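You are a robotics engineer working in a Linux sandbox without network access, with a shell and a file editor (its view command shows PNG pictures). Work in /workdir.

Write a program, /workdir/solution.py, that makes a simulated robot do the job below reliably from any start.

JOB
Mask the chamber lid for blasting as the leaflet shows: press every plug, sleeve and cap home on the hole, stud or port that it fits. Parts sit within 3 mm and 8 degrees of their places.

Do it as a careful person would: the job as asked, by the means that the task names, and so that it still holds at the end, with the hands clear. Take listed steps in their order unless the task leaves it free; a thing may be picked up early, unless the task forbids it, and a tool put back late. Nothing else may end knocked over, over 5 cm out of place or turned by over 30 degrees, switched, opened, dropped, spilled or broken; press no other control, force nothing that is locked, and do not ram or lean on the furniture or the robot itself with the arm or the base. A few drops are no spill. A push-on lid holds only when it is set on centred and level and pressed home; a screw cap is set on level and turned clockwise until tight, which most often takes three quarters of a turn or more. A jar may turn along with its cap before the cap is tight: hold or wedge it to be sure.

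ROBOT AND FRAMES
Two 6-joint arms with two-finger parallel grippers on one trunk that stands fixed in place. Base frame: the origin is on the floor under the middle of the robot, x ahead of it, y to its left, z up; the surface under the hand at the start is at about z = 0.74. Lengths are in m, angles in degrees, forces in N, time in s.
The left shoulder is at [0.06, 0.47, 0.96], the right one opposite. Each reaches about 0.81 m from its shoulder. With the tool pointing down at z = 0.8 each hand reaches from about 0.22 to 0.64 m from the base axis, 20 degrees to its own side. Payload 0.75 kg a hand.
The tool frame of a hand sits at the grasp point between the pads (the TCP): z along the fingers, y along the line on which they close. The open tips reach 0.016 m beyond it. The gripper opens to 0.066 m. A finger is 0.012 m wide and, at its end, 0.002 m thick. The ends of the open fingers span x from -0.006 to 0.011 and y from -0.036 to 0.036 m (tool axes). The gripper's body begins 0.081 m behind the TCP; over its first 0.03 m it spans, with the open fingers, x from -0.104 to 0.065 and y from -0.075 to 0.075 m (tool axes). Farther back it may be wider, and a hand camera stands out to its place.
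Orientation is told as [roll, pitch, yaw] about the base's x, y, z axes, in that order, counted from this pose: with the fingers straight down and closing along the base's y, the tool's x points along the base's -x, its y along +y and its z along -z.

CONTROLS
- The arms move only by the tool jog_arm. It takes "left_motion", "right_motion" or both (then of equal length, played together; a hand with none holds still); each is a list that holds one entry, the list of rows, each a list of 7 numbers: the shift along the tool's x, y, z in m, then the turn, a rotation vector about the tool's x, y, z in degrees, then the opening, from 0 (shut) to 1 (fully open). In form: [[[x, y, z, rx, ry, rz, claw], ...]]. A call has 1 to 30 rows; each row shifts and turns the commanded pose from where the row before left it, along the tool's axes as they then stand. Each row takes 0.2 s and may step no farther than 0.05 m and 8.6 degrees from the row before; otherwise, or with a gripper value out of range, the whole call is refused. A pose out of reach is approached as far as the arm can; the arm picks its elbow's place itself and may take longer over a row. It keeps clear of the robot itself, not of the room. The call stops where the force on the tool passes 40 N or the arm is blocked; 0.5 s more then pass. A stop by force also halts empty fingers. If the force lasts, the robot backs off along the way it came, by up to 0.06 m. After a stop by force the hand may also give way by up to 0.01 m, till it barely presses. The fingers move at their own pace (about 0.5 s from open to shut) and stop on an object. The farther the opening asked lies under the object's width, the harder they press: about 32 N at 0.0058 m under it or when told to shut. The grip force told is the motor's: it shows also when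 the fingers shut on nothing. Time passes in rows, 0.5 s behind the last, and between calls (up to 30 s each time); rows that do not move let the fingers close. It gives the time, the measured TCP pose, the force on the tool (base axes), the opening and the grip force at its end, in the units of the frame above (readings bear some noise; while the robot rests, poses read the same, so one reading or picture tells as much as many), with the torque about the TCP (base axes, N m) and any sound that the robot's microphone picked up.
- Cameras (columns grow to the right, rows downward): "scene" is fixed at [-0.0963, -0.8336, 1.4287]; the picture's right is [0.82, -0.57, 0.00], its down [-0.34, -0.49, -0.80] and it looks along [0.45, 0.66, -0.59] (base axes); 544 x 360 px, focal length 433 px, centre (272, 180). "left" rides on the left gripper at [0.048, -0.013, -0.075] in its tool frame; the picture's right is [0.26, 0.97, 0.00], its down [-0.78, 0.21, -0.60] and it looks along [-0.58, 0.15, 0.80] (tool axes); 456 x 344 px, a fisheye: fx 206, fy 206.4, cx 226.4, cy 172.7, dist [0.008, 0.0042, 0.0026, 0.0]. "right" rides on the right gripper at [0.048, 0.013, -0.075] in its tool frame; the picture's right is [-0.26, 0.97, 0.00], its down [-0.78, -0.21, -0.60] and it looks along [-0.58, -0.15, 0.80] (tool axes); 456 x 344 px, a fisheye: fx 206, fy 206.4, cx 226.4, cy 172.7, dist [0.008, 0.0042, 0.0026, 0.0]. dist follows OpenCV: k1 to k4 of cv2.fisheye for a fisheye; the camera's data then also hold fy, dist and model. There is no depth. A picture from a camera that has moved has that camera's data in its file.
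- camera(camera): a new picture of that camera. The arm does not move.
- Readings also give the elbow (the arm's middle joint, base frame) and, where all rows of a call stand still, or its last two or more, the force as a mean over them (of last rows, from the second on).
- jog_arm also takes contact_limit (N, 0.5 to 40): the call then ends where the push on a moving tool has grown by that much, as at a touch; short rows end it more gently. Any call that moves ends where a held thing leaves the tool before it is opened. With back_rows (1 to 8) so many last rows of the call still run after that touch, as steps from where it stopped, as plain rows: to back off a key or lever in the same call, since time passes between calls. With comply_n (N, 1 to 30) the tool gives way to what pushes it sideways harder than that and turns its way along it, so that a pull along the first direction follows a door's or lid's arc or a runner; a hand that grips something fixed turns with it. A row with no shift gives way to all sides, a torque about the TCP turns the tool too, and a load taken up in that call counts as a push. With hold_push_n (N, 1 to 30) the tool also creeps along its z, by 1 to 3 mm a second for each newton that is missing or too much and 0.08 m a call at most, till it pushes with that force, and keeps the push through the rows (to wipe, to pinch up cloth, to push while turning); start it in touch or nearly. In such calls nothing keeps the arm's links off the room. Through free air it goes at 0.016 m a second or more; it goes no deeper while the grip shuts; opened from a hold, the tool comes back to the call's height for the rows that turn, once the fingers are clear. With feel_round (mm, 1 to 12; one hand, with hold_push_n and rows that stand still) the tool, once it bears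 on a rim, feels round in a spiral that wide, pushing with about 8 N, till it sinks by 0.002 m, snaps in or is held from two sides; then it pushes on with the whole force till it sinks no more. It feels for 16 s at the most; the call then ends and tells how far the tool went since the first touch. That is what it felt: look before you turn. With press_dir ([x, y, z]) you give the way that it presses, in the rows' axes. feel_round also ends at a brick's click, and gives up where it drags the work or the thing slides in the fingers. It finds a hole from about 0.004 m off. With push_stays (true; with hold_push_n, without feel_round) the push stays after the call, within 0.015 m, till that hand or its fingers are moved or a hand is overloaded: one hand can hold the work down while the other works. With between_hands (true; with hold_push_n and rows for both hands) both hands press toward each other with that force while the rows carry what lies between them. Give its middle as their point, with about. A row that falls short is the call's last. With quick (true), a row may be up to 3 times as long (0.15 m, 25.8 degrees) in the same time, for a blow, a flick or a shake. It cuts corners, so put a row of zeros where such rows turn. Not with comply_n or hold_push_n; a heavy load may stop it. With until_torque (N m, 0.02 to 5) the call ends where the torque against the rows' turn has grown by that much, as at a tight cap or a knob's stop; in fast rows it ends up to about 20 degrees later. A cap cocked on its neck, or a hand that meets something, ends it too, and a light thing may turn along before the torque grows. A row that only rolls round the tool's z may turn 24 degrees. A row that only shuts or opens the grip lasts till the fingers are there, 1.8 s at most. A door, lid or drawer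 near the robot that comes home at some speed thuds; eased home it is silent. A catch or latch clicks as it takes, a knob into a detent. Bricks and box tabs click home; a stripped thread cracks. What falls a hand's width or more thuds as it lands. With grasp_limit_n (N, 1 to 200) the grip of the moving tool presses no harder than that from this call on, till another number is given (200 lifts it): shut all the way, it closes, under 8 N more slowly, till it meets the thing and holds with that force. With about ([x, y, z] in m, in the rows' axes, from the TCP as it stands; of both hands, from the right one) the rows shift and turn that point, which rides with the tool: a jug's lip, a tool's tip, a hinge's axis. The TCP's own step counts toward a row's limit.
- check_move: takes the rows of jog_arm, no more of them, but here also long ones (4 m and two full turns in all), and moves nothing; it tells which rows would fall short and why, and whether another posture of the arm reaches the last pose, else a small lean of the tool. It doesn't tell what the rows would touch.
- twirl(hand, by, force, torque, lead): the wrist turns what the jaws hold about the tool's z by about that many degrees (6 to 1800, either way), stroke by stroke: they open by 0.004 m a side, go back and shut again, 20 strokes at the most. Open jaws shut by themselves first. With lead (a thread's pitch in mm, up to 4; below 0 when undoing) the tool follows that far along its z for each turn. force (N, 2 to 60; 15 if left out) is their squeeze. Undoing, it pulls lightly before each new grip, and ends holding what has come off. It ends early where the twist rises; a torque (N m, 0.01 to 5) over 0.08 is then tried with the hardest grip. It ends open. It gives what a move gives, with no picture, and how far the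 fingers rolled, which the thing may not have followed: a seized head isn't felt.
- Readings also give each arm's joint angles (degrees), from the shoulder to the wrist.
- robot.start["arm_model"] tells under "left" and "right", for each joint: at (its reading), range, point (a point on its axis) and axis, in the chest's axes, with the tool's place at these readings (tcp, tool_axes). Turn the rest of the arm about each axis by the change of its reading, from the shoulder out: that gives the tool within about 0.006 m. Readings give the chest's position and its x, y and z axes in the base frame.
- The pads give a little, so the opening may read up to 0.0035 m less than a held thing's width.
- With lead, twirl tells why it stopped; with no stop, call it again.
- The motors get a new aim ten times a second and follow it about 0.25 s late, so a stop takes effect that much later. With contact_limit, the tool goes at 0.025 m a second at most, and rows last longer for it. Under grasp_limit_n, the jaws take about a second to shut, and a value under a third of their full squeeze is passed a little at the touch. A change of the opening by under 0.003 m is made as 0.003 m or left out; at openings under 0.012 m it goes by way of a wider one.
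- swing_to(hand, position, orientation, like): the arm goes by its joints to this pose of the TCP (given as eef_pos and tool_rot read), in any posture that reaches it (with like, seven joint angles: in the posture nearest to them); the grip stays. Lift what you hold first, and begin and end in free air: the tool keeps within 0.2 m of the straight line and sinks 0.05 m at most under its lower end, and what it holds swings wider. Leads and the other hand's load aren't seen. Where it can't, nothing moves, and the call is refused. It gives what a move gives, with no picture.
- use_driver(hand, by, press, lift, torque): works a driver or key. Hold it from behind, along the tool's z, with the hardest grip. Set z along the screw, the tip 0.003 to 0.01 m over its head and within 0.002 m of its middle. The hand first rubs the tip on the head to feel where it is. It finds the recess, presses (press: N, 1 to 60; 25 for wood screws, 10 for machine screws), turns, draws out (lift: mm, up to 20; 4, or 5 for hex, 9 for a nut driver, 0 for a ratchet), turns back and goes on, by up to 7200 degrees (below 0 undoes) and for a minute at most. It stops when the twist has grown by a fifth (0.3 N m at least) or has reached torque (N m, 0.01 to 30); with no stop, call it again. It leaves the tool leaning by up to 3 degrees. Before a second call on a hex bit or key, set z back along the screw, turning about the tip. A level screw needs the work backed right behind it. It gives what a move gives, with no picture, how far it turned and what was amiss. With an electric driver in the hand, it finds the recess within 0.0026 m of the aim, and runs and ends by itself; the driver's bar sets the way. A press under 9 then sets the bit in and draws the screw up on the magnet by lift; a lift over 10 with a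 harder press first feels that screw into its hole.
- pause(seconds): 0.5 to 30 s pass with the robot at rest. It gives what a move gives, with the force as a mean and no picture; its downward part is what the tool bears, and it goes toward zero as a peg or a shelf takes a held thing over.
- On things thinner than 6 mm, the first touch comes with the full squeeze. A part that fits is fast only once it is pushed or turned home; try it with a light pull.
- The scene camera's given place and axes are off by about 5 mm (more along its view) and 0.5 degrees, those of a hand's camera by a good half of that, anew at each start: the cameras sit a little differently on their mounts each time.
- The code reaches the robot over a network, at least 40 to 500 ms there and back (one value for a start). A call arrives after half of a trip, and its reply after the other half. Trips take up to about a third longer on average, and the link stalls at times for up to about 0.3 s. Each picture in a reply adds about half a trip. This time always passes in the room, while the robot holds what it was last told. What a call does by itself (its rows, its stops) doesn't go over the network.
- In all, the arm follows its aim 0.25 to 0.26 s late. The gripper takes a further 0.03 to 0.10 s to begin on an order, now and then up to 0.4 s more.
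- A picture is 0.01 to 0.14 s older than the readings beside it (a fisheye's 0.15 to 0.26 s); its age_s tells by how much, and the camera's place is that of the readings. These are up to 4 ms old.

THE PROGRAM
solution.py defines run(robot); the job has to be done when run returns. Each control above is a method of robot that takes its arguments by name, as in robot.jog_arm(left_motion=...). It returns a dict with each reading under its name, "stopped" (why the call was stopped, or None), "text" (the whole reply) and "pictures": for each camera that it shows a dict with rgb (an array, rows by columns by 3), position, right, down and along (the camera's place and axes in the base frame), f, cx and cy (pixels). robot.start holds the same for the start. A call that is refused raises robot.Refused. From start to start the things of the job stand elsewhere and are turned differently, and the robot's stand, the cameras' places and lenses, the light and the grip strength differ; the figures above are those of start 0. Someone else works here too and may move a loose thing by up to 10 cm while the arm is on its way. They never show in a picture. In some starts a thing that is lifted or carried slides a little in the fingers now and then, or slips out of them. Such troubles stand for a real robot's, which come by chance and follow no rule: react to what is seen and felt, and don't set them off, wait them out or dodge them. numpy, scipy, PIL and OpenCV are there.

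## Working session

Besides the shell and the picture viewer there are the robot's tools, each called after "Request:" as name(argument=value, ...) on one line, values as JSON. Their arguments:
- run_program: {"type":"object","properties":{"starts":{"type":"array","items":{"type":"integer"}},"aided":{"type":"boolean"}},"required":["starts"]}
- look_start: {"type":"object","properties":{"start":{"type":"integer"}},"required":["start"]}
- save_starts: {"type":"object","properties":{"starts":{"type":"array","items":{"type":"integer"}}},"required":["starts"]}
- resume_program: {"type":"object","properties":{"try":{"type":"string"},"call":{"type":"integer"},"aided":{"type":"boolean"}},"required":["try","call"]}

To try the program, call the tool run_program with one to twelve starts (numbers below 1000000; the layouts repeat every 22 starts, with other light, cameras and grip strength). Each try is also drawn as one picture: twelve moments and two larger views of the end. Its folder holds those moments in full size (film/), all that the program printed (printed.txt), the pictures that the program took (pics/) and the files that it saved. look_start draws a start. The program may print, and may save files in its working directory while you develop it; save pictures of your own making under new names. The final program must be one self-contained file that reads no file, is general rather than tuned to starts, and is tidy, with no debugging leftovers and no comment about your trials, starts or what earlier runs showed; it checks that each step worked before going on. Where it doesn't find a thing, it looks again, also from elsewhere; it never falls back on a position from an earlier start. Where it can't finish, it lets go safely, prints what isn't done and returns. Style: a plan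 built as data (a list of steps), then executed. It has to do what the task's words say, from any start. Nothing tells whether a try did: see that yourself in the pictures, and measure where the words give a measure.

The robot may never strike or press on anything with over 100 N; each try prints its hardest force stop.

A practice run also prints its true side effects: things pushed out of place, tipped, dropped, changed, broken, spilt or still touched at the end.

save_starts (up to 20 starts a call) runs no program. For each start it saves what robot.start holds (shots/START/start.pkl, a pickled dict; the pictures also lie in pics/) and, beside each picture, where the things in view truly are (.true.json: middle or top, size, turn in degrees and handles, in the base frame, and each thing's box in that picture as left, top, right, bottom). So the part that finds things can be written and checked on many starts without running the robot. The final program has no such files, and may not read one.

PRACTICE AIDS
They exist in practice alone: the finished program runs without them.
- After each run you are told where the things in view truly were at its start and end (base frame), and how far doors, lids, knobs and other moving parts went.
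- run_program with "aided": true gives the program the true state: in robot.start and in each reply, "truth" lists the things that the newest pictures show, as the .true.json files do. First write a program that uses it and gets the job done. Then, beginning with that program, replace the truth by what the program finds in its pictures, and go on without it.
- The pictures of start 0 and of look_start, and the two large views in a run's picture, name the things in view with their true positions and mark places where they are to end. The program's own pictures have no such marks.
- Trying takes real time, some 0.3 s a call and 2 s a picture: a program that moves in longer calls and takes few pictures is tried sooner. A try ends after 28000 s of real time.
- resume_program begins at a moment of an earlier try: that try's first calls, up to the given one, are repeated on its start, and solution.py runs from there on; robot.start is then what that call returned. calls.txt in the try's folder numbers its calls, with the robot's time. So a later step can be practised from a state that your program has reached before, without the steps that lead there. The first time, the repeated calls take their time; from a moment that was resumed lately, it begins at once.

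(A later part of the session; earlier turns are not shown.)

```bash
cd /workdir && cat dev.py t21.py t24.py mkres.py ex10.py sub.py mk.sh
```

```text
import glob,pickle,sys,json,time
for _f in sorted(glob.glob('/workdir/src/*.py')): exec(compile(open(_f).read(),_f,'exec'))
from tools import *
np.set_printoptions(linewidth=200,suppress=True)
def load(run):
    L=pickle.load(open(run+'/log.pkl','rb'))
    for l in L:
        if 'pic' in l and l['pic']['rgb'].ndim<3: l['pic']['rgb']=cv2.imdecode(l['pic']['rgb'],1)
    return L
def cams(run): return [l for l in load(run) if l['kind']=='cam']
def tread(h,r): return frame(Rotation.from_euler('xyz',r[h+'_tool_rot'],degrees=True).as_matrix(),r[h+"_eef_pos"])@TOOL_DOWN
def dots(p,uv,s=2,im=None,col=(0,0,255),r=1):
    if im is None: im=cv2.resize(p.rgb[...,::-1],None,fx=s,fy=s,interpolation=cv2.INTER_CUBIC)
    for u in uv:
        if abs(u).max()<2000: cv2.circle(im,(int((u[0]*s+(s-1)/2)*16),int((u[1]*s+(s-1)/2)*16)),int(16*r),col,-1,cv2.LINE_AA,4)
    return im
def pic_of(l,x=None):
    p=Picture(l['pic']); cal=Calibration(np.eye(4)); cal.x=l['x'] if x is None else x
    if l['h']!='scene': p.tool=cal.tool(l['h'],l['q'][l['h']]); p.pose=p.tool@cal.mount(l["h"]); p.hide(apply(p.tool,finger_skins(l["r"][l["h"]+"_opening"])))
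    return p
def crop(p,P,half=45,s=4,uv=None):
    u=p.project(np.array(P)[None])[0]; M=np.array([[s,0,s*(half-u[0])],[0,s,s*(half-u[1])]],float)
    im=cv2.warpAffine(p.rgb[...,::-1],M,(2*half*s,2*half*s),flags=cv2.INTER_CUBIC)
    for k,W in enumerate(uv or []):
        for w in W: cv2.circle(im,tuple(int(v*16) for v in M@[w[0],w[1],1]),16,[(0,0,255),(0,255,255),(255,0,255)][k],-1,cv2.LINE_AA,4)
    return im
def rect(p,T,xs,ys,s=10,grid=5):
    """picture resampled on plane z=0 of T; xs, ys ranges in mm; columns=x, rows=y"""
    X,Y=np.meshgrid(np.arange(xs[0],xs[1],1/s),np.arange(ys[0],ys[1],1/s)); P=apply(T,np.stack([X,Y,0*X],-1)*MM)
    uv=p.project(P).astype(np.float32); im=cv2.remap(p.rgb[...,::-1],uv[...,0],uv[...,1],cv2.INTER_CUBIC); return im
def ruled(im,xs,ys,s=10,grid=5):
    im=im.copy(); o=im.copy()
    for v in range(-300,300,grid):
        if xs[0]<=v<xs[1]: u=int((v-xs[0])*s); cv2.line(o,(u,0),(u,9999),(0,200,0) if v else (0,0,255)); cv2.putText(im,str(v),(u+1,10),0,.35,(0,0,255));cv2.putText(o,str(v),(u+1,10),0,.35,(0,0,255))
        if ys[0]<=v<ys[1]: u=int((v-ys[0])*s); cv2.line(o,(0,u),(9999,u),(0,200,0) if v else (0,0,255)); cv2.putText(im,str(v),(0,u-1),0,.35,(0,0,255));cv2.putText(o,str(v),(0,u-1),0,.35,(0,0,255))
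    return cv2.addWeighted(im,.55,o,.45,0)
NAME={'small masking plug':SMALL_PLUG,'large masking plug':LARGE_PLUG,'stud sleeve':SLEEVE,'slot plug':SLOT_PLUG,'wide port cap':WIDE_CAP,'narrow port cap':NARROW_CAP}
def truth_of(s):
    out=[]
    for f in glob.glob(f'/workdir/shots/*/pics/000_*.true.json'):
        if int(f.split('/')[3])%22==s%22:
            for t in json.load(open(f))['things']:
                if t['name'] in NAME and not any(o['name']==t['name'] and np.linalg.norm(np.subtract(o['centre'],t['centre']))<.008 for o in out): out.append(t)
    return out
def world_of(run):
    d=pickle.load(open(run+'/world.pkl','rb')); w=World(np.eye(4),d['leaflet']); w.calibration.x=d['x']; w.wall,w.bars=d['wall'],d['bars']
    w.parts=[Part(next(k for k in KINDS if k.name==n),P,ds) for n,P,ds in d['parts']]; return w
def topview(w,pics,s=1000):
    X,Y=np.meshgrid(np.arange(.82,.18,-1/s),w.lid[1,3]+np.arange(.58,-.58,-1/s),indexing='ij'); G=np.stack([X,Y,0*X+.748],-1); tot=0; ws=1e-9; F=Space(w.fixtures())
    for p in pics:
        uv=p.project(G); wt=p.shows(uv)/p.range_to(G)**8*(1-.999*cv2.resize(F.blocks(p.pose[:3,3],G[::4,::4]).astype(np.float32),G.shape[1::-1])); tot=tot+wt[...,None]*p.sample(p.sharp,uv); ws=ws+wt
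    im=np.ascontiguousarray((tot/ws[...,None]).astype(np.uint8)[...,::-1]); px=lambda P:np.c_[(Y[0,0]-P[:,1])*s,(X[0,0]-P[:,0])*s].astype(np.int32)
    for T,h,c in w.fixtures():
        B=apply(T,np.array(list(itertools.product((1,-1),repeat=3)))*h); cv2.polylines(im,[cv2.convexHull(px(B))],True,(255,0,255),1)
    for p in w.parts:
        for pc in p.kind.pieces: cv2.polylines(im,[cv2.convexHull(px(apply(p.pose,pc)))],True,(0,0,0) if p.kind.colour in('white','yellow') else (255,255,255),1)
    return im
def world_at(run,n):
    d=[w for w in pickle.load(open(run+'/worlds.pkl','rb')) if w['n']<=n][-1]; w=World(np.eye(4),d['leaflet']); w.calibration.x=d['x']; w.wall,w.bars,w.mat=d['wall'],d['bars'],d['mat']
    for s,f in zip(w.seats,d['filled']): s.filled=f
    w.parts=[Part(next(k for k in KINDS if k.name==n),P,ds) for n,P,ds in d['parts']]; return w
def outl(p,k,pose,sp=1.5):
    T=inverse(p.pose)@pose; return p.pixel(apply(T,outline(k.pieces,T,sp*MM)[0]))
def grid_of(ims,n,f='tmp/a.png'):
    ims=list(ims)
    while len(ims)%n: ims.append(0*ims[0])
    cv2.imwrite(f,np.vstack([np.hstack(ims[i:i+n]) for i in range(0,len(ims),n)]))
from dev import *
L=load(sys.argv[1]); a,b=int(sys.argv[2]),int(sys.argv[3])
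cal=Calibration(np.eye(4)); held=None
for n,l in enumerate(L[:b]):
    if l['kind']=='cam':
        cal.x=l['x']
        if 'held' in l: held=l['held'][1]
        if n>=a: print(n+1,'cam',l['tag'])
        continue
    if n<a: continue
    h=l['h']; r=l['r']; q=np.array(r[h+'_joint angles'])[[0,1,3,4,5,6]]*DEG*JOINT_SENSE[h]
    T=inverse(cal.lid())@cal.tool(h,q); P=T@held if held is not None else T
    print(n+1,l['tag'][:8],l['kind'][:3],len(l['k'][h+'_motion'][0]) if l['kind']=='jog_arm' else '',round(r['clock'],1),np.round(P[:3,3]/MM,1),'F',np.round(r[h+'_ft_force']),'M',r[h+'_moment'],'o',round(r[h+'_opening']/MM,1),r[h+'_grasp_force'],[x for x in r['text'].split('\n') if 'heard' in x],r['stopped'] or '')
from dev import *
run=sys.argv[1]; L=load(run); ims=[]
for n in map(int,sys.argv[2:]):
    l=L[n-1]; p=pic_of(l); im=cv2.resize(p.rgb[...,::-1],None,fx=1.3,fy=1.3,interpolation=cv2.INTER_CUBIC)
    if 'held' in l:
        k=next(k for k in KINDS if k.name==l['held'][0]); T=inverse(p.pose)@p.tool@l['held'][2]; im=dots(p,p.pixel(apply(T,outline(k.pieces,T,2*MM)[0])),1.3,im,(0,255,0),.7)
    cv2.putText(im,str(n),(5,20),0,.7,(0,255,255),2); ims.append(im)
while len(ims)%3: ims.append(0*ims[0])
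cv2.imwrite('tmp/a.png',np.vstack([np.hstack(ims[i:i+3]) for i in range(0,len(ims),3)]))
# mkres.py RUN N -> res.py with state at call N (old-style worlds.pkl + log)
from dev import *
import base64
run,n=sys.argv[1],int(sys.argv[2]); L=load(run); W=[w for w in pickle.load(open(run+'/worlds.pkl','rb')) if w['n']<=n][-1]
W['x']=[c for c in L[:n] if c['kind']=='cam'][-1]['x']; hs=[c for c in L[:n] if 'held' in c]; W['held']=hs[-1]['held'] if hs else None
W['aim']={h:[c for c in L[:n] if c['kind']!='cam' and c['h']==h][-1]['aim'] for h in SIDES}
open('res.py','w').write('''
import base64
W=pickle.loads(base64.b64decode(%r))
def restore(robot):
    j=STATE['job']=Job.__new__(Job); j.robot=robot; j.chance=np.random.default_rng(0); j.pictures=[]
    w=j.world=World(np.eye(4),W['leaflet']); c=w.calibration; c.x=W['x'].copy(); c.start=c.x.copy(); c.prior*=400; c.covariance=np.linalg.inv(c.prior)
    w.wall,w.bars,w.mat=W['wall'],W['bars'],W['mat']; w.parts=[Part(next(k for k in KINDS if k.name==n),P,d) for n,P,d in W['parts']]
    for s,f in zip(w.seats,W['filled']): s.filled=f
    keep=Arm.reset_aim; Arm.reset_aim=lambda s:None
    j.arms=robot.arms={h:Arm(robot,h,c) for h in SIDES}; Arm.reset_aim=keep
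    for h,a in j.arms.items(): a.aim=W['aim'][h]; a.claw=0.0 if robot.start[h+'_grasp_force']>10 else a.opening/FULL_OPENING
    return j
'''%base64.b64encode(pickle.dumps(W)).decode())

import base64
W=pickle.loads(base64.b64decode('gASVo9EAAAAAAAB9lCiMAW6US1yMA3RhZ5SMBXJvdXRllIwBeJSMFm51bXB5Ll9jb3JlLm11bHRpYXJyYXmUjAxfcmVjb25zdHJ1Y3SUk5SMBW51bXB5lIwHbmRhcnJheZSTlEsAhZRDAWKUh5RSlChLAUschZRoCIwFZHR5cGWUk5SMAmY4lImIh5RSlChLA4wBPJROTk5K/////0r/////SwB0lGKJQ+BsEk8lDndtP5by1CTK9uE/LIY/G9rwij8sEA3g9L7oP8vLAm5YipM/OwmzPLv5ej9t53lkmXtHvxQeT+vsiZa/HMHGzxWpsL9FJ8L3yEakP3KHV20Z52g/EEWUyVPCUb/C1WAc2akhv4qO2vItdVo/o40CGFMMRL+AkRaryhL5PstQJBLjdpy/aIl2h9E6kD89Y9JtL7Sbv77MrS+B2LM/vOYmbkX4pb8tX/moWpuTP95Ts/XMZ3I/7P2vItW1bb+DAXkaa7Vgv4HdfIb2WT6/xL97oMroXb+33ypkjAJiv5R0lGKMB2xlYWZsZXSUaAdoCksAhZRoDIeUUpQoSwFLBEsEhpRoEYwCZjiUiYiHlFKUKEsDaBVOTk5K/////0r/////SwB0lGKJQ4AKMV9U1cXvPwv097vfc74/AAAAAAAAAAD2KFyPwvXkPwv097vfc76/CjFfVNXF7z8AAAAAAAAAAAisHFpkO8+/AAAAAAAAAAAAAAAAAAAAAAAAAAAAAPA/rkfhehSu5z8AAAAAAAAAAAAAAAAAAAAAAAAAAAAAAAAAAAAAAADwP5R0lGKMBHdhbGyUXZRoB2gKSwCFlGgMh5RSlChLAUsESwSGlGggiUOAQ2N59/b/7z8sRfzDWQtovwAAAAAAAAAASRDn3ykx7z8sRfzDWQtoP0Njeff2/+8/AAAAAAAAAABW9gL4kuvQPwAAAAAAAAAAAAAAAAAAAAAAAAAAAADwP6RwPQrXo/A/AAAAAAAAAAAAAAAAAAAAAAAAAAAAAAAAAAAAAAAA8D+UdJRiaAdoCksAhZRoDIeUUpQoSwFLA4WUaCCJQxjhehSuR+G6PwAAAAAAAPg/MzMzMzMz0z+UdJRiRwAAAAAAAAAAh5RhjARiYXJzlF2UKGgHaApLAIWUaAyHlFKUKEsBSwRLBIaUaCCJQ4AAAAAAAADwPwAAAAAAAAAAAAAAAAAAAACRZfqyyxfdPwAAAAAAAAAAAAAAAAAA8D8AAAAAAAAAAMxZqW/vPNI/AAAAAAAAAAAAAAAAAAAAAAAAAAAAAPA/rkfhehSu5z8AAAAAAAAAAAAAAAAAAAAAAAAAAAAAAAAAAAAAAADwP5R0lGJoB2gKSwCFlGgMh5RSlChLAUsChZRoIIlDELgehetRuI4/sp3vp8ZLtz+UdJRihpRoB2gKSwCFlGgMh5RSlChLAUsESwSGlGggiUOAAAAAAAAA8D8AAAAAAAAAAAAAAAAAAAAAq6oi8WBW3T8AAAAAAAAAAAAAAAAAAPA/AAAAAAAAAADsUFkunp7PvwAAAAAAAAAAAAAAAAAAAAAAAAAAAADwP65H4XoUruc/AAAAAAAAAAAAAAAAAAAAAAAAAAAAAAAAAAAAAAAA8D+UdJRiaAdoCksAhZRoDIeUUpQoSwFLAoWUaCCJQxCcxCCwcmiRP4cW2c73U7M/lHSUYoaUZYwDbWF0lGgHaApLAIWUaAyHlFKUKEsBTQAISwOGlGggiUIAwAAAfL5EFC4m2T8UGuvmOTHfv65H4XoUruc/XIvf+LIl2T9My+0KY43ev65H4XoUruc/PFh63Tcl2T+CfPAujOndv65H4XoUruc/HCUVwrwk2T+5LfNStUXdv65H4XoUruc//PGvpkEk2T/x3vV23qHcv65H4XoUruc/3L5Ki8Yj2T8okPiaB/7bv65H4XoUruc/vIvlb0sj2T9fQfu+MFrbv65H4XoUruc/nFiAVNAi2T+V8v3iWbbav65H4XoUruc/fCUbOVUi2T/MowAHgxLav65H4XoUruc/W/K1Hdoh2T8EVQMrrG7Zv65H4XoUruc/O79QAl8h2T87BgZP1crYv65H4XoUruc/G4zr5uMg2T9ytwhz/ibYv65H4XoUruc/+1iGy2gg2T+paAuXJ4PXv65H4XoUruc/2yUhsO0f2T/fGQ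67UN/Wv65H4XoUruc/uvK7lHIf2T8WyxDfeTvWv65H4XoUruc/mr9Wefce2T9NfBMDo5fVv65H4XoUruc/eozxXXwe2T+ELRYnzPPUv65H4XoUruc/WlmMQgEe2T+73hhL9U/Uv65H4XoUruc/OiYnJ4Yd2T/zjxtvHqzTv65H4XoUruc/GvPBCwsd2T8pQR6TRwjTv65H4XoUruc/+r9c8I8c2T9g8iC3cGTSv65H4XoUruc/2oz31BQc2T+YoyPbmcDRv65H4XoUruc/ulmSuZkb2T/PVCb/whzRv65H4XoUruc/miYtnh4b2T8GBikj7HjQv65H4XoUruc/evPHgqMa2T94bleOKqrPv65H4XoUruc/WsBiZyga2T/m0FzWfGLOv65H4XoUruc/Oo39S60Z2T9UM2IezxrNv65H4XoUruc/GlqYMDIZ2T/ClWdmIdPLv65H4XoUruc/+iYzFbcY2T8v+Gyuc4vKv65H4XoUruc/2fPN+TsY2T+fWnL2xUPJv65H4XoUruc/ucBo3sAX2T8NvXc+GPzHv65H4XoUruc/mY0Dw0UX2T96H32GarTGv65H4XoUruc/eVqep8oW2T/ogYLOvGzFv65H4XoUruc/WSc5jE8W2T9W5IcWDyXEv65H4XoUruc/OPTTcNQV2T/DRo1eYd3Cv65H4XoUruc/GMFuVVkV2T8xqZKms5XBv65H4XoUruc/+I0JOt4U2T+hC5juBU7Av65H4XoUruc/2FqkHmMU2T8c3DptsAy+v65H4XoUruc/uCc/A+gT2T/4oEX9VH27v65H4XoUruc/mPTZ52wT2T/TZVCN+e24v65H4XoUruc/eMF0zPES2T+uKlsdnl62v65H4XoUruc/WI4PsXYS2T+K72WtQs+zv65H4XoUruc/OFuqlfsR2T9ptHA95z+xv65H4XoUruc/GChFeoAR2T+I8vaaF2Gtv65H4XoUruc/+PTfXgUR2T8/fAy7YEKov65H4XoUruc/2MF6Q4oQ2T/1BSLbqSOjv65H4XoUruc/uI4VKA8Q2T9YH2/25Qmcv65H4XoUruc/mFuwDJQP2T/FMpo2eMyRv65H4XoUruc/dyhL8RgP2T8IGRXbKTx+v65H4XoUruc/V/Xl1Z0O2T+IMn1IGnNlP65H4XoUruc/N8KAuiIO2T/IJckRoteJP65H4XoUruc/F48bn6cN2T92f7nIPimXP65H4XoUruc/91u2gywN2T8FNkdEVrOgP65H4XoUruc/1ihRaLEM2T9OrDEkDdKlP65H4XoUruc/tvXrTDYM2T+YIhwExPCqP65H4XoUruc/lsKGMbsL2T9wTANyvQewP65H4XoUruc/do8hFkAL2T+Wh/jhGJeyP65H4XoUruc/Vly8+sQK2T+6wu1RdCa1P65H4XoUruc/NilX30kK2T/X/eLBz7W3P65H4XoUruc/Fvbxw84J2T/7ONgxK0W6P65H4XoUruc/9sKMqFMJ2T8gdM2hhtS8P65H4XoUruc/1o8njdgI2T9Fr8IR4mO/P65H4XoUruc/tlzCcV0I2T819dvAnvnAP65H4XoUruc/lildVuIH2T/HktZ4TEHCP65H4XoUruc/dvb3OmcH2T9aMNEw+ojDP65H4XoUruc/VsOSH+wG2T/szcvop9DEP65H4XoUruc/NpAtBHEG2T9+a8agVRjGP65H4XoUruc/FV3I6PUF2T8RCcFYA2DHP65H4XoUruc/9SljzXoF2T+jprsQsafIP65H4XoUruc/1fb9sf8E2T81RLbIXu/JP65H4XoUruc/tcOYloQE2T/I4bCADDfLP65H4XoUruc/lZAzewkE2T9Wf6s4un7MP65H4XoUruc/dF3OX44D2T/oHKbwZ8bNP65H4XoUruc/VCppRBMD2T97uqCoFQ7PP65H4XoUruc/NPcDKZgC2T8GrE2w4SrQP65H4XoUruc/FMSeDR0C2T/Q+kqMuM7QP65H4XoUruc/9JA58qEB2T+ZSUhoj3LRP65H4XoUruc/1F3U1iYB2T9imEVEZhbSP65H4XoUruc/tCpvu6sA2T8r50IgPbrSP65H4XoUruc/lPcJoDAA2T/0NUD8E17TP65H4XoUruc/dMSkhLX/2D++hD3Y6gHUP65H4XoUruc/VJE/aTr/2D+H0zq0waXUP65H4XoUruc/NF7aTb/+2D9QIjiQmEnVP65H4XoUruc/FCt1MkT+2D8ZcTVsb+3VP65H4XoUruc/9PcPF8n92D/gvzJIRpHWP65H4XoUruc/1MSq+0392D+qDjAkHTXXP65H4XoUruc/tJFF4NL82D9zXS0A9NjXP65H4XoUruc/k17gxFf82D88rCrcynzYP65H4XoUruc/cyt7qdz72D8F+y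e4oSDZP65H4XoUruc/U/gVjmH72D/OSSWUeMTZP65H4XoUruc/M8Wwcub62D+XmCJwT2jaP65H4XoUruc/E5JLV2v62D9h5x9MJgzbP65H4XoUruc/8l7mO/D52D8qNh0o/a/bP65H4XoUruc/0iuBIHX52D/zhBoE1FPcP65H4XoUruc/svgbBfr42D+80xfgqvfcP65H4XoUruc/ksW26X742D+FIhW8gZvdP65H4XoUruc/cpJRzgP42D9NcRKYWD/eP65H4XoUruc/Ul/ssoj32D8WwA90L+PeP65H4XoUruc/MiyHlw332D/fDg1QBoffP65H4XoUruc/EvkhfJL22D/ULgWWbhXgP65H4XoUruc/RQ1C8ATK2T/05oXLvjDfv65H4XoUruc/Jdrc1InJ2T8rmIjv54zev65H4XoUruc/Bad3uQ7J2T9iSYsTEendv65H4XoUruc/5XMSnpPI2T+Z+o03OkXdv65H4XoUruc/xUCtghjI2T/Rq5BbY6Hcv65H4XoUruc/pA1IZ53H2T8IXZN/jP3bv65H4XoUruc/hNriSyLH2T8/DpajtVnbv65H4XoUruc/ZKd9MKfG2T91v5jH3rXav65H4XoUruc/RHQYFSzG2T+scJvrBxLav65H4XoUruc/JEGz+bDF2T/kIZ4PMW7Zv65H4XoUruc/BA5O3jXF2T8b06AzWsrYv65H4XoUruc/5NrowrrE2T9ShKNXgybYv65H4XoUruc/xKeDpz/E2T+INaZ7rILXv65H4XoUruc/pHQejMTD2T+/5qif1d7Wv65H4XoUruc/hEG5cEnD2T/2l6vD/jrWv65H4XoUruc/ZA5UVc7C2T8tSa7nJ5fVv65H4XoUruc/RNvuOVPC2T9k+rALUfPUv65H4XoUruc/JKiJHtjB2T+bq7Mvek/Uv65H4XoUruc/BHUkA13B2T/SXLZTo6vTv65H4XoUruc/40G/5+HA2T8JDrl3zAfTv65H4XoUruc/ww5azGbA2T9Av7ub9WPSv65H4XoUruc/o9v0sOu/2T94cL6/HsDRv65H4XoUruc/g6iPlXC/2T+vIcHjRxzRv65H4XoUruc/Y3UqevW+2T/m0sMHcXjQv65H4XoUruc/QkLFXnq+2T84CI1XNKnPv65H4XoUruc/Ig9gQ/+92T+mapKfhmHOv65H4XoUruc/Atz6J4S92T8UzZfn2BnNv65H4XoUruc/4qiVDAm92T+CL50vK9LLv65H4XoUruc/wnUw8Y282T/vkaJ3fYrKv65H4XoUruc/okLL1RK82T9f9Ke/z0LJv65H4XoUruc/gg9mupe72T/NVq0HIvvHv65H4XoUruc/YtwAnxy72T86ubJPdLPGv65H4XoUruc/Qqmbg6G62T+oG7iXxmvFv65H4XoUruc/InY2aCa62T8Vfr3fGCTEv65H4XoUruc/AkPRTKu52T+D4MIna9zCv65H4XoUruc/4g9sMTC52T/xQshvvZTBv65H4XoUruc/wtwGFrW42T9gpc23D03Av65H4XoUruc/oqmh+jm42T+cD6b/wwq+v65H4XoUruc/gXY837632T931LCPaHu7v65H4XoUruc/YUPXw0O32T9TmbsfDey4v65H4XoUruc/QRByqMi22T8uXsavsVy2v65H4XoUruc/Id0MjU222T8JI9E/Vs2zv65H4XoUruc/AaqncdK12T/o59vP+j2xv65H4XoUruc/4HZCVle12T+IWc2/Pl2tv65H4XoUruc/wEPdOty02T8+4+Lfhz6ov65H4XoUruc/oBB4H2G02T/0bPj/0B+jv65H4XoUruc/gN0SBOaz2T9W7RtANAKcv65H4XoUruc/YKqt6Gqz2T/DAEeAxsSRv65H4XoUruc/QHdIze+y2T8AUcgBYx1+v65H4XoUruc/IETjsXSy2T+Uwhb7p7BlP65H4XoUruc/ABF+lvmx2T/LiW9+BeeJP65H4XoUruc/4N0Ye36x2T94sQx/8DCXP65H4XoUruc/wKqzXwOx2T8Gz3AfL7egP65H4XoUruc/oHdORIiw2T9PRVv/5dWlP65H4XoUruc/gETpKA2w2T+Zu0XfnPSqP65H4XoUruc/YBGEDZKv2T/xGJjfqQmwP65H4XoUruc/QN4e8hav2T8WVI1PBZmyP65H4XoUruc/IKu51puu2T86j4K/YCi1P65H4XoUruc//3dUuyCu2T9XyncvvLe3P65H4XoUruc/30Tvn6Wt2T98BW2fF0e6P65H4XoUruc/vxGKhCqt2T+hQGIPc9a8P65H4XoUruc/n94kaa+s2T/Fe1d/zmW/P65H4XoUruc/f6u/TTSs2T91W6b3lPrAP65H4XoUruc/XnhaMrmr2T8H+a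CvQkLCP65H4XoUruc/PkX1Fj6r2T+alptn8InDP65H4XoUruc/HhKQ+8Kq2T8sNJYfntHEP65H4XoUruc//t4q4Eeq2T++0ZDXSxnGP65H4XoUruc/3qvFxMyp2T9Rb4uP+WDHP65H4XoUruc/vnhgqVGp2T/jDIZHp6jIP65H4XoUruc/nkX7jdao2T92qoD/VPDJP65H4XoUruc/fhKWcluo2T8ISHu3AjjLP65H4XoUruc/Xt8wV+Cn2T+W5XVvsH/MP65H4XoUruc/PqzLO2Wn2T8pg3AnXsfNP65H4XoUruc/HnlmIOqm2T+7IGvfCw/PP65H4XoUruc//kUBBW+m2T8m37LLXCvQP65H4XoUruc/3hKc6fOl2T/wLbCnM8/QP65H4XoUruc/vt82znil2T+5fK2DCnPRP65H4XoUruc/nazRsv2k2T+Cy6pf4RbSP65H4XoUruc/fXlsl4Kk2T9LGqg7uLrSP65H4XoUruc/XUYHfA< truncated 50437 characters >cbhGi3PvVP65H4XoUruc/wZlfb3sY5j+jvQ5+s5/WP65H4XoUruc/MQCt4T0Y5j9tDAxaikPXP65H4XoUruc/oWb6UwAY5j82Wwk2YefXP65H4XoUruc/Ec1HxsIX5j//qQYSOIvYP65H4XoUruc/gTOVOIUX5j/I+APuDi/ZP65H4XoUruc/8ZniqkcX5j+RRwHK5dLZP65H4XoUruc/YQAwHQoX5j9blv6lvHbaP65H4XoUruc/0WZ9j8wW5j8k5fuBkxrbP65H4XoUruc/QM3KAY8W5j/tM/ldar7bP65H4XoUruc/sDMYdFEW5j+2gvY5QWLcP65H4XoUruc/IJpl5hMW5j9/0fMVGAbdP65H4XoUruc/kACzWNYV5j9IIPHx7qndP65H4XoUruc/AGcAy5gV5j8Qb+7NxU3eP65H4XoUruc/cM1NPVsV5j/ZveupnPHeP65H4XoUruc/4DObrx0V5j+iDOmFc5XfP65H4XoUruc/UJroIeAU5j+2LfMwpRzgP65H4XoUruc/lkDVKgJu5j/8pThrLw3KP65H4XoUruc/BqcincRt5j+OQzMj3VTLP65H4XoUruc/dg1wD4dt5j8c4S3bipzMP65H4XoUruc/5nO9gUlt5j+vfiiTOOTNP65H4XoUruc/VtoK9Att5j9BHCNL5ivPP65H4XoUruc/xkBYZs5s5j/q3I4ByjnQP65H4XoUruc/Nqel2JBs5j+zK4zdoN3QP65H4XoUruc/pg3zSlNs5j98eom5d4HRP65H4XoUruc/FnRAvRVs5j9FyYaVTiXSP65H4XoUruc/htqNL9hr5j8OGIRxJcnSP65H4XoUruc/9kDboZpr5j/YZoFN/GzTP65H4XoUruc/ZqcoFF1r5j+htX4p0xDUP65H4XoUruc/1g12hh9r5j9qBHwFqrTUP65H4XoUruc/RnTD+OFq5j8zU3nhgFjVP65H4XoUruc/ttoQa6Rq5j/8oXa9V/zVP65H4XoUruc/JkFe3WZq5j/E8HOZLqDWP65H4XoUruc/lqerTylq5j+NP3F1BUTXP65H4XoUruc/Bg75wetp5j9Wjm5R3OfXP65H4XoUruc/dXRGNK5p5j8f3Wsts4vYP65H4XoUruc/5dqTpnBp5j/oK2kJii/ZP65H4XoUruc/VUHhGDNp5j+xemblYNPZP65H4XoUruc/xacui/Vo5j97yWPBN3faP65H4XoUruc/NQ58/bdo5j9EGGGdDhvbP65H4XoUruc/pXTJb3po5j8NZ1555b7bP65H4XoUruc/FdsW4jxo5j/WtVtVvGLcP65H4XoUruc/hUFkVP9n5j+fBFkxkwbdP65H4XoUruc/9aexxsFn5j9pU1YNaqrdP65H4XoUruc/ZQ7/OIRn5j8wolPpQE7eP65H4XoUruc/1XRMq0Zn5j/58FDFF/LeP65H4XoUruc/RduZHQln5j/CP06h7pXfP65H4XoUruc/tUHnj8tm5j9Gx6W+4hzgP65H4XoUruc/HLRij0HE5j+svx+TdR+YP65H4XoUruc/jBqwAQTE5j8gVnqpcS6hP65H4XoUruc//ID9c8bD5j9ozGSJKE2mP65H4XoUruc/bOdK5ojD5j+yQk9p32urP65H4XoUruc/3E2YWEvD5j9+3JwkS0WwP65H4XoUruc/TLTlyg3D5j+iF5KUptSyP65H4XoUruc/vBozPdDC5j/HUocEAmS1P65H4XoUruc/K4GAr5LC5j/kjXx0XfO3P65H4XoUruc/m+fNIVXC5j8JyXHkuIK6P65H4XoUruc/C04blBfC5j8tBGdUFBK9P65H4XoUruc/e7RoBtrB5j9SP1zEb6G/P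65H4XoUruc/6xq2eJzB5j88vSiaZRjBP65H4XoUruc/W4ED617B5j/OWiNSE2DCP65H4XoUruc/y+dQXSHB5j9g+B0KwafDP65H4XoUruc/O06ez+PA5j/zlRjCbu/EP65H4XoUruc/q7TrQabA5j+FMxN6HDfGP65H4XoUruc/Gxs5tGjA5j8X0Q0yyn7HP65H4XoUruc/i4GGJivA5j+qbgjqd8bIP65H4XoUruc/++fTmO2/5j88DAOiJQ7KP65H4XoUruc/a04hC7C/5j/Oqf1Z01XLP65H4XoUruc/27RufXK/5j9dR/gRgZ3MP65H4XoUruc/Shu87zS/5j/v5PLJLuXNP65H4XoUruc/uoEJYve+5j+Bgu2B3CzPP65H4XoUruc/KuhW1Lm+5j8KEPQcRTrQP65H4XoUruc/mk6kRny+5j/TXvH4G97QP65H4XoUruc/CrXxuD6+5j+cre7U8oHRP65H4XoUruc/ehs/KwG+5j9l/OuwySXSP65H4XoUruc/6oGMncO95j8vS+mMoMnSP65H4XoUruc/WujZD4a95j/4meZod23TP65H4XoUruc/yk4ngki95j/B6ONEThHUP65H4XoUruc/OrV09Aq95j+KN+EgJbXUP65H4XoUruc/qhvCZs285j9Tht78+1jVP65H4XoUruc/GoIP2Y+85j8c1dvY0vzVP65H4XoUruc/iuhcS1K85j/kI9m0qaDWP65H4XoUruc/+k6qvRS85j+tctaQgETXP65H4XoUruc/arX3L9e75j92wdNsV+jXP65H4XoUruc/2htFopm75j8/ENFILozYP65H4XoUruc/SoKSFFy75j8IX84kBTDZP65H4XoUruc/uujfhh675j/SrcsA3NPZP65H4XoUruc/Kk8t+eC65j+b/MjcsnfaP65H4XoUruc/mrV6a6O65j9kS8a4iRvbP65H4XoUruc/ChzI3WW65j8tmsOUYL/bP65H4XoUruc/eoIVUCi65j/26MBwN2PcP65H4XoUruc/6uhiwuq55j+/N75MDgfdP65H4XoUruc/Wk+wNK255j+Jhrso5ardP65H4XoUruc/ybX9pm+55j9Q1bgEvE7eP65H4XoUruc/ORxLGTK55j8ZJLbgkvLeP65H4XoUruc/qYKYi/S45j/icrO8aZbfP65H4XoUruc/Genl/ba45j/WYFhMIB3gP65H4XoUruc/gFth/SwW5z+u8XJJJyeYP65H4XoUruc/8MGub+8V5z8g76OESjKhP65H4XoUruc/YCj84bEV5z9qZY5kAVGmP65H4XoUruc/0I5JVHQV5z+z23hEuG+rP65H4XoUruc/QPWWxjYV5z/+qDGSN0ewP65H4XoUruc/sFvkOPkU5z8j5CYCk9ayP65H4XoUruc/IMIxq7sU5z9IHxxy7mW1P65H4XoUruc/kCh/HX4U5z9kWhHiSfW3P65H4XoUruc/AI/Mj0AU5z+JlQZSpYS6P65H4XoUruc/cPUZAgMU5z+u0PvBABS9P65H4XoUruc/4FtndMUT5z/TC/ExXKO/P65H4XoUruc/UMK05ocT5z98I/PQWxnBP65H4XoUruc/wCgCWUoT5z8Owe2ICWHCP65H4XoUruc/MI9PywwT5z+gXuhAt6jDP65H4XoUruc/oPWcPc8S5z8z/OL4ZPDEP65H4XoUruc/EFzqr5ES5z/Fmd2wEjjGP65H4XoUruc/gMI3IlQS5z9XN9howH/HP65H4XoUruc/8CiFlBYS5z/q1NIgbsfIP65H4XoUruc/YI/SBtkR5z98cs3YGw/KP65H4XoUruc/0PUfeZsR5z8PEMiQyVbLP65H4XoUruc/QFxt610R5z+drcJId57MP65H4XoUruc/r8K6XSAR5z8vS70AJebNP65H4XoUruc/HykI0OIQ5z/C6Le40i3PP65H4XoUruc/j49VQqUQ5z8qQ1k4wDrQP65H4XoUruc///WitGcQ5z/zkVYUl97QP65H4XoUruc/b1zwJioQ5z+84FPwbYLRP65H4XoUruc/38I9mewP5z+GL1HMRCbSP65H4XoUruc/TymLC68P5z9Pfk6oG8rSP65H4XoUruc/v4/YfXEP5z8YzUuE8m3TP65H4XoUruc/L/Yl8DMP5z/hG0lgyRHUP65H4XoUruc/n1xzYvYO5z+qakY8oLXUP65H4XoUruc/D8PA1LgO5z9zuUMYd1nVP65H4XoUruc/fykOR3sO5z89CEH0Tf3VP65H4XoUruc/749buT0O5z8EVz7QJKHWP65H4XoUruc/X/aoKwAO5z/NpTus+0TXP65H4XoUruc/z1z2ncIN5z+W9DiI0ujXP65H4XoUruc/PsNDEIUN5z9fQzZkqYzYP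65H4XoUruc/rimRgkcN5z8okjNAgDDZP65H4XoUruc/HpDe9AkN5z/y4DAcV9TZP65H4XoUruc/jvYrZ8wM5z+7Ly74LXjaP65H4XoUruc//lx52Y4M5z+EfivUBBzbP65H4XoUruc/bsPGS1EM5z9NzSiw27/bP65H4XoUruc/3ikUvhMM5z8WHCaMsmPcP65H4XoUruc/TpBhMNYL5z/gaiNoiQfdP65H4XoUruc/vvauopgL5z+puSBEYKvdP65H4XoUruc/Ll38FFsL5z9wCB4gN0/eP65H4XoUruc/nsNJhx0L5z85Vxv8DfPeP65H4XoUruc/DiqX+d8K5z8CphjY5JbfP65H4XoUruc/fpDka6IK5z9m+graXR3gP65H4XoUruc/5QJgaxho5z+vI8b/2C6YP65H4XoUruc/VWmt3dpn5z8hiM1fIzahP65H4XoUruc/xc/6T51n5z9q/rc/2lSmP65H4XoUruc/NTZIwl9n5z+0dKIfkXOrP65H4XoUruc/pZyVNCJn5z9+dcb/I0mwP65H4XoUruc/FQPjpuRm5z+ksLtvf9iyP65H4XoUruc/hWkwGadm5z/I67Df2me1P65H4XoUruc/9M99i2lm5z/lJqZPNve3P65H4XoUruc/ZDbL/Stm5z8KYpu/kYa6P65H4XoUruc/1JwYcO5l5z8unZAv7RW9P65H4XoUruc/RANm4rBl5z9T2IWfSKW/P65H4XoUruc/tGmzVHNl5z+8ib0HUhrBP65H4XoUruc/JNAAxzVl5z9OJ7i//2HCP65H4XoUruc/lDZOOfhk5z/hxLJ3ranDP65H4XoUruc/BJ2bq7pk5z9zYq0vW/HEP65H4XoUruc/dAPpHX1k5z8FAKjnCDnGP65H4XoUruc/5Gk2kD9k5z+YnaKftoDHP65H4XoUruc/VNCDAgJk5z8qO51XZMjIP65H4XoUruc/xDbRdMRj5z+82JcPEhDKP65H4XoUruc/NJ0e54Zj5z9PdpLHv1fLP65H4XoUruc/pANsWUlj5z/dE41/bZ/MP65H4XoUruc/FGq5ywtj5z9vsYc3G+fNP65H4XoUruc/hNAGPs5i5z8CT4LvyC7PP65H4XoUruc/9DZUsJBi5z9Kdr5TOzvQP65H4XoUruc/ZJ2hIlNi5z8TxbsvEt/QP65H4XoUruc/1APvlBVi5z/cE7kL6YLRP65H4XoUruc/RGo8B9hh5z+mYrbnvybSP65H4XoUruc/tNCJeZph5z9vsbPDlsrSP65H4XoUruc/JDfX61xh5z84ALGfbW7TP65H4XoUruc/lJ0kXh9h5z8BT657RBLUP65H4XoUruc/BARy0OFg5z/KnatXG7bUP65H4XoUruc/c2q/QqRg5z+U7Kgz8lnVP65H4XoUruc/49AMtWZg5z9dO6YPyf3VP65H4XoUruc/UzdaJylg5z8kiqPrn6HWP65H4XoUruc/w52nmetf5z/t2KDHdkXXP65H4XoUruc/MwT1C65f5z+2J56jTenXP65H4XoUruc/o2pCfnBf5z9/dpt/JI3YP65H4XoUruc/E9GP8DJf5z9JxZhb+zDZP65H4XoUruc/gzfdYvVe5z8SFJY30tTZP65H4XoUruc/850q1bde5z/bYpMTqXjaP65H4XoUruc/YwR4R3pe5z+ksZDvfxzbP65H4XoUruc/02rFuTxe5z9tAI7LVsDbP65H4XoUruc/Q9ESLP9d5z83T4unLWTcP65H4XoUruc/szdgnsFd5z8AnoiDBAjdP65H4XoUruc/I56tEIRd5z/J7IVf26vdP65H4XoUruc/kgT7gkZd5z+QO4M7sk/eP65H4XoUruc/AmtI9Qhd5z9ZioAXifPeP65H4XoUruc/ctGVZ8tc5z8i2X3zX5ffP65H4XoUruc/4jfj2Y1c5z/2k71nmx3gP65H4XoUruc/Sape2QO65z+wVRm2ijaYP65H4XoUruc/uRCsS8a55z8iIfc6/DmhP65H4XoUruc/KXf5vYi55z9rl+Eas1imP65H4XoUruc/md1GMEu55z+1Dcz6aXerP65H4XoUruc/CUSUog255z//QVttEEuwP65H4XoUruc/earhFNC45z8kfVDda9qyP65H4XoUruc/6RAvh5K45z9IuEVNx2m1P65H4XoUruc/WHd8+VS45z9l8zq9Ivm3P65H4XoUruc/yN3Jaxe45z+KLjAtfoi6P65H4XoUruc/OEQX3tm35z+vaSWd2Re9P65H4XoUruc/qKpkUJy35z/TpBoNNae/P65H4XoUruc/GBGywl635z/874c+SBvBP65H4XoUruc/iHf/NCG35z+OjYL29WLCP65H4XoUruc/+N1Mp+O25z8hK32uo6rDP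65H4XoUruc/aESaGaa25z+zyHdmUfLEP65H4XoUruc/2Krni2i25z9FZnIe/znGP65H4XoUruc/SBE1/iq25z/YA23WrIHHP65H4XoUruc/uHeCcO215z9qoWeOWsnIP65H4XoUruc/KN7P4q+15z/9PmJGCBHKP65H4XoUruc/mEQdVXK15z+P3Fz+tVjLP65H4XoUruc/CKtqxzS15z8dele2Y6DMP65H4XoUruc/eBG4Ofe05z+wF1JuEejNP65H4XoUruc/6HcFrLm05z9CtUwmvy/PP65H4XoUruc/WN5SHny05z9qqSNvtjvQP65H4XoUruc/yESgkD605z8z+CBLjd/QP65H4XoUruc/OKvtAgG05z/9Rh4nZIPRP65H4XoUruc/qBE7dcOz5z/GlRsDOyfSP65H4XoUruc/GHiI54Wz5z+P5BjfEcvSP65H4XoUruc/iN7VWUiz5z9YMxa76G7TP65H4XoUruc/+EQjzAqz5z8hghOXvxLUP65H4XoUruc/aKtwPs2y5z/q0BBzlrbUP65H4XoUruc/1xG+sI+y5z+0Hw5PbVrVP65H4XoUruc/R3gLI1Ky5z99bgsrRP7VP65H4XoUruc/t95YlRSy5z9EvQgHG6LWP65H4XoUruc/J0WmB9ex5z8NDAbj8UXXP65H4XoUruc/l6vzeZmx5z/WWgO/yOnXP65H4XoUruc/BxJB7Fux5z+gqQCbn43YP65H4XoUruc/d3iOXh6x5z9p+P12djHZP65H4XoUruc/597b0OCw5z8yR/tSTdXZP65H4XoUruc/V0UpQ6Ow5z/7lfguJHnaP65H4XoUruc/x6t2tWWw5z/E5PUK+xzbP65H4XoUruc/NxLEJyiw5z+NM/Pm0cDbP65H4XoUruc/p3gRmuqv5z9XgvDCqGTcP65H4XoUruc/F99eDK2v5z8g0e2efwjdP65H4XoUruc/h0Wsfm+v5z/pH+t6VqzdP65H4XoUruc/9qv58DGv5z+wbuhWLVDeP65H4XoUruc/ZhJHY/Su5z95veUyBPTeP65H4XoUruc/1niU1bau5z9DDOMO25ffP65H4XoUruc/Rt/hR3mu5z+GLXD12B3gP65H4XoUruc/rlFdR+8L6D+yh2xsPD6YP65H4XoUruc/HriqubEL6D8iuiAW1T2hP65H4XoUruc/jh74K3QL6D9sMAv2i1ymP65H4XoUruc//oRFnjYL6D+1pvXVQnurP65H4XoUruc/buuSEPkK6D+ADvDa/EywP65H4XoUruc/3lHggrsK6D+kSeVKWNyyP65H4XoUruc/Trgt9X0K6D/JhNq6s2u1P65H4XoUruc/vR57Z0AK6D/mv88qD/u3P65H4XoUruc/LYXI2QIK6D8K+8Saaoq6P65H4XoUruc/nesVTMUJ6D8vNroKxhm9P65H4XoUruc/DVJjvocJ6D9Uca96Iam/P65H4XoUruc/fbiwMEoJ6D88VlJ1PhzBP65H4XoUruc/7R7+ogwJ6D/P80wt7GPCP65H4XoUruc/XYVLFc8I6D9hkUflmavDP65H4XoUruc/zeuYh5EI6D/zLkKdR/PEP65H4XoUruc/PVLm+VMI6D+GzDxV9TrGP65H4XoUruc/rbgzbBYI6D8YajcNo4LHP65H4XoUruc/HR+B3tgH6D+qBzLFUMrIP65H4XoUruc/jYXOUJsH6D89pSx9/hHKP65H4XoUruc//esbw10H6D/PQic1rFnLP65H4XoUruc/bVJpNSAH6D9d4CHtWaHMP65H4XoUruc/3Li2p+IG6D/wfRylB+nNP65H4XoUruc/TB8EGqUG6D+CGxddtTDPP65H4XoUruc/vIVRjGcG6D+K3IiKMTzQP65H4XoUruc/LOye/ikG6D9TK4ZmCODQP65H4XoUruc/nFLscOwF6D8deoNC34PRP65H4XoUruc/DLk5464F6D/myIAetifSP65H4XoUruc/fB+HVXEF6D+vF376jMvSP65H4XoUruc/7IXUxzMF6D94ZnvWY2/TP65H4XoUruc/XOwhOvYE6D9BtXiyOhPUP65H4XoUruc/zFJvrLgE6D8LBHaOEbfUP65H4XoUruc/PLm8HnsE6D/UUnNq6FrVP65H4XoUruc/rB8KkT0E6D+doXBGv/7VP65H4XoUruc/HIZXAwAE6D9k8G0ilqLWP65H4XoUruc/jOykdcID6D8tP2v+bEbXP65H4XoUruc//FLy54QD6D/2jWjaQ+rXP65H4XoUruc/bLk/WkcD6D/A3GW2Go7YP65H4XoUruc/3B+NzAkD6D+JK2OS8THZP65H4XoUruc/TIbaPswC6D9SemBuyNXZP65H4XoUruc/vOwnsY4C6D8byV1Kn3naP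65H4XoUruc/LFN1I1EC6D/kF1smdh3bP65H4XoUruc/nLnClRMC6D+uZlgCTcHbP65H4XoUruc/DCAQCNYB6D93tVXeI2XcP65H4XoUruc/fIZdepgB6D9ABFO6+gjdP65H4XoUruc/7Oyq7FoB6D8JU1CW0azdP65H4XoUruc/W1P4Xh0B6D/QoU1yqFDeP65H4XoUruc/y7lF0d8A6D+Z8EpOf/TeP65H4XoUruc/OyCTQ6IA6D9jP0gqVpjfP65H4XoUruc/q4bgtWQA6D8WxyKDFh7gP65H4XoUruc/lHSUYowGZmlsbGVklF2UKImJiYmJiYmJiYmJiYmJZYwFcGFydHOUXZQojApzbWFsbCBwbHVnlGgHaApLAIWUaAyHlFKUKEsBSwRLBIaUaCCJQ4AdFGMLA8S3vwrZoDbCV8q/KGkGpnss7z+226c/DR/dPzFN6j2xipO/nzwO6qJQ7z+mzxvEtzrKP/PU3ARjioE/hrFl9R/b77+3q8DLE1Y8P9+drXMqQ7i/eSMG+Mrp5z8AAAAAAAAAAAAAAAAAAAAAAAAAAAAAAAAAAAAAAADwP5R0lGJoBYwGc2NhbGFylJOUaBGMAmY4lImIh5RSlChLA2gVTk5OSv////9K/////0sAdJRiQwhHY4a34O/PP5SGlFKUh5RoWmgHaApLAIWUaAyHlFKUKEsBSwRLBIaUaCCJQ4A5D+UTWD6oP7KqYNhcd+s/0+zY031Z4L9q+rMX65XcPxuqw3QTYbQ/fui3W21r4L8D10ZTDlnrv99f3J2VAa0/w0PYosjc778jGSUbJf0qv1Lq6jg0tre/3WteZYDn5z8AAAAAAAAAAAAAAAAAAAAAAAAAAAAAAAAAAAAAAADwP5R0lGJoYmhlQwhWJD4lr0zQP5SGlFKUh5SMCHdpZGUgY2FwlGgHaApLAIWUaAyHlFKUKEsBSwRLBIaUaCCJQ4A37zAT9v/vP2OVMbdrk2e/3cvqsqvRUb/PgJAMRefkP+prZNWRgmc/+4X5Mb//7z+Kd5XHXfp9vxTePxn4Ss0/LiqW1t8pUj825zihDvd9PzJRZpfG/+8/j1GjnCqW5z8AAAAAAAAAAAAAAAAAAAAAAAAAAAAAAAAAAAAAAADwP5R0lGJoYmhlQwiyhxyNKS3LP5SGlFKUh5SMCmxhcmdlIHBsdWeUaAdoCksAhZRoDIeUUpQoSwFLBEsEhpRoIIlDgDZVe9/FerC/u0q0azuk5z8OvA4jkXflP6e0cYLfF9c/fw0WnrdJsj9LjrH+zpDlPxIUOMzfh+e/0qPi0u//yb8qYigQCdrvv2oTvT4UP0M/F3q8qvyduL+NTnI7ZPnnPwAAAAAAAAAAAAAAAAAAAAAAAAAAAAAAAAAAAAAAAPA/lHSUYmhiaGVDCNRH/pjM1cs/lIaUUpSHlIwGc2xlZXZllGgHaApLAIWUaAyHlFKUKEsBSwRLBIaUaCCJQ4CAZtMiANdOv9Qn01N42++/AeYGCtkluL9cdBZH0AfhP+6w1AxFcH0/enRa2CEmuL+d85D9QdvvP37YUvQyAtA/9lX858j/779F2X2/I/kwPw5JQO/Bq30/yGlHi2zf5z8AAAAAAAAAAAAAAAAAAAAAAAAAAAAAAAAAAAAAAADwP5R0lGJoYmhlQwj+BVpMPTXPP5SGlFKUh5SMCXNsb3QgcGx1Z5RoB2gKSwCFlGgMh5RSlChLAUsESwSGlGggiUOADk1UhYaMwL8RS6ZPt3fsv3Lpq1C2CNw/1O3zOGwj2D+E7GwVRlLOv4WacffjOd0/WbTAN9dw6z9FjZaEYhe8vynK1z8M0O6/qm6bP6oZfT/NH/0DCUTRv9MNkhJjAug/AAAAAAAAAAAAAAAAAAAAAAAAAAAAAAAAAAAAAAAA8D+UdJRiaGJoZUMIW0Rk1n9Lzj+UhpRSlIeUjApuYXJyb3cgY2FwlGgHaApLAIWUaAyHlFKUKEsBSwRLBIaUaCCJQ4B6yeRoUPvvPy+vaBP2T6G/BkrDxF+pQ780UlBa71HZP+gctbeIUKE/HGy9xuL67z+R84/O/vCEP/3eJR+rxdC/+Jj0+b+jMD8ZUTI8kfiEv4IO8vuR/+8/szj+asyn5z8AAAAAAAAAAAAAAAAAAAAAAAAAAAAAAAAAAAAAAADwP5R0lGJoYmhlQwgDDOlgoCXNP5SGlFKUh5RooWgHaApLAIWUaAyHlFKUKEsBSwRLBIaUaCCJQ4BZtxHTqvzvP0iHSjrC1Jo/gIV7yMUSh79kTgj82l7hP0m7lleQuJq/Lw1AZtX87z9IDGPj5aODP89QyelSudQ/N1X6TDuUhz9wRCmZtweDv7iKSnUa/+8/+5C+plql5z8AAAAAAAAAAAAAAAAAAAAAAAAAAAAAA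AAAAAAAAADwP5R0lGJoYmhlQwgXA8cOvjzMP5SGlFKUh5Roi2gHaApLAIWUaAyHlFKUKEsBSwRLBIaUaCCJQ4BVoxbxe6JDvz8I+5Fn7Ow/YfkKUZph278j+cq2j/vkPztnXv+A8QG/iUslt5ph27//qxnkZ+zsv2J7wA27+to/+B9On///77++2YiIZkRBv+l6sgr40zI/6nj9TFrj5z8AAAAAAAAAAAAAAAAAAAAAAAAAAAAAAAAAAAAAAADwP5R0lGJoYmhlQwhreuBREk3OP5SGlFKUh5RoWmgHaApLAIWUaAyHlFKUKEsBSwRLBIaUaCCJQ4BbL/IJV3++P5MSKjJxM7G/vPG18wOz7799wc1FxBXaP0lyhkulPIe/3tLz9XDt778UZfLfuPmwP81FqSqXktg/X22XYCHF779S8T2iTlxrP+7PBGGdn76/RspNoJ3e5z8AAAAAAAAAAAAAAAAAAAAAAAAAAAAAAAAAAAAAAADwP5R0lGJoYmhlQwhQBVKKIWXGP5SGlFKUh5RogGgHaApLAIWUaAyHlFKUKEsBSwRLBIaUaCCJQ4ArnmeWgbqnv4SQWfGRx+s/mAa0bPyg3z9XRVeDCHrYP8sY6u46y7Q/H/9G2oLE3z+ia2M6X6jrv3WyXg48dde/rhhKhxnc77/rV53tUYwWP/3niKDB8Le/esZu+9T/5z8AAAAAAAAAAAAAAAAAAAAAAAAAAAAAAAAAAAAAAADwP5R0lGJoYmhlQwg7BuwZe2jOP5SGlFKUh5RogGgHaApLAIWUaAyHlFKUKEsBSwRLBIaUaCCJQ4DUXOaoTvmXP/MMLrVuHe8/W1Zy3q++zb+d7r4B3P7iP3+rLCelULg/Vfwb5jXlzb+KlZMrV/fuv3e1rIGFeNy/T6cjnLXY779TOo85qCFDP8Eq1q7XCrm/FGbfXxP55z8AAAAAAAAAAAAAAAAAAAAAAAAAAAAAAAAAAAAAAADwP5R0lGJoYmhlQwhfBVLkrSDNP5SGlFKUh5RodWgHaApLAIWUaAyHlFKUKEsBSwRLBIaUaCCJQ4CAZLjZwf/vP1wt4qYdfGg/2Q9G128PfT+gY56IWsDgP/Sq+3gFUWi/7zZM6e3/7z//YIOueMxnvyKLLSGMT9W/VD1rPnoYfb8F1AcmIKBnPz9VPF7C/+8/zLMTc1G45z8AAAAAAAAAAAAAAAAAAAAAAAAAAAAAAAAAAAAAAADwP5R0lGJoYmhlQwi+Y+i23hHMP5SGlFKUh5RoWmgHaApLAIWUaAyHlFKUKEsBSwRLBIaUaCCJQ4BOgotLZcDGPxVXPp6Nfe8/NdeD6XCO2j6TmF+lPKrjPy3TdR6Lfe+/N/nJZ2PAxj9Z24H+RoRZP9xzUfHOKL4/J2k2A4oXWT+g0qrz44wyv+bt4nT9/+8/nPbTSne+6D8AAAAAAAAAAAAAAAAAAAAAAAAAAAAAAAAAAAAAAADwP5R0lGJHP8mZmZmZmZqHlGWMBGhlbGSUjApzbWFsbCBwbHVnlGgHaApLAIWUaAyHlFKUKEsBSwRLBIaUaBSJQ4BKqTfS79jev2w6kHmwi0m/2z40I6IJ7L+A/ukhPDmKP+IbMKELt1O/3stibf7/7z8zDOydPtwtvwDACZ005x+/NCbLIaEJ7D8C4tr0FfNOP3MUXz3y2N6/IJYiowm4lD8AAAAAAAAAAAAAAAAAAAAAAAAAAAAAAAAAAAAAAADwP5R0lGJoB2gKSwCFlGgMh5RSlChLAUsESwSGlGgUiUOA51sYpxH/37/58Tc7gTdov9HbcyC1tuu/ADSVlN8tiD81YNENdzF3P40dko+v/+8/iTgsBYhee78AYPDO+7YvPxBxDuOYtus/NqqOkoPigL/ct7EDe/7fvwCVmZRu1JU/AAAAAAAAAAAAAAAAAAAAAAAAAAAAAAAAAAAAAAAA8D+UdJRih5SMA2FpbZR9lCiMBGxlZnSUaAdoCksAhZRoDIeUUpQoSwFLBoWUaBSJQzB+AyISe0TUvwRO5FaqTe4/mDxdIIxK8T8GjcDg9EX0vw2SL7DLO/A/CdSSWMd5/T+UdJRijAVyaWdodJRoB2gKSwCFlGgMh5RSlChLAUsGhZRoFIlDMHJ485CsQHs/SRn23FUZ178zrBEDOa3+PwU0hLrCgE6/+Q6ToaQg+T/n7u1GVU1rv5R0lGJ1dS4='))
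def restore(robot):
    j=STATE['job']=Job.__new__(Job); j.robot=robot; j.chance=np.random.default_rng(0); j.pictures=[]
    w=j.world=World(np.eye(4),W['leaflet']); c=w.calibration; c.x=W['x'].copy(); c.start=c.x.copy(); c.prior*=400; c.covariance=np.linalg.inv(c.prior)
    w.wall,w.bars,w.mat=W['wall'],W['bars'],W['mat']; w.parts=[Part(next(k for k in KINDS if k.name==n),P,d) for n,P,d in W['parts']]
    for s,f in zip(w.seats,W['filled']): s.filled=f
    keep=Arm.reset_aim; Arm.reset_aim=lambda s:None
    j.arms=robot.arms={h:Arm(robot,h,c) for h in SIDES}; Arm.reset_aim=keep
    for h,a in j.arms.items(): a.aim=W['aim'][h]; a.claw=0.0 if robot.start[h+'_grasp_force']>10 else a.opening/FULL_OPENING
    return j
def real_run(robot):
    j=restore(robot); seat=j.world.seats[0]; part=[p for p in j.world.parts if p.kind is SMALL_PLUG and np.linalg.norm(p.pose[:3,3]-(j.world.lid@seat.home)[:3,3])<.005][0]; part.hole=seat
    j.thumb(part); say(seat.filled)
def sub(p,*pairs):
    s=open(p).read()
    for a,b in zip(pairs[::2],pairs[1::2]):
        assert s.count(a)==1,(p,a,s.count(a)); s=s.replace(a,b)
    open(p,'w').write(s)
#!/bin/sh
cd /workdir; cat src/*.py exjob.py $1 > solution.py; python -c "import ast;ast.parse(open('solution.py').read())" && python -m pyflakes solution.py 2>/dev/null; wc -l solution.py
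```

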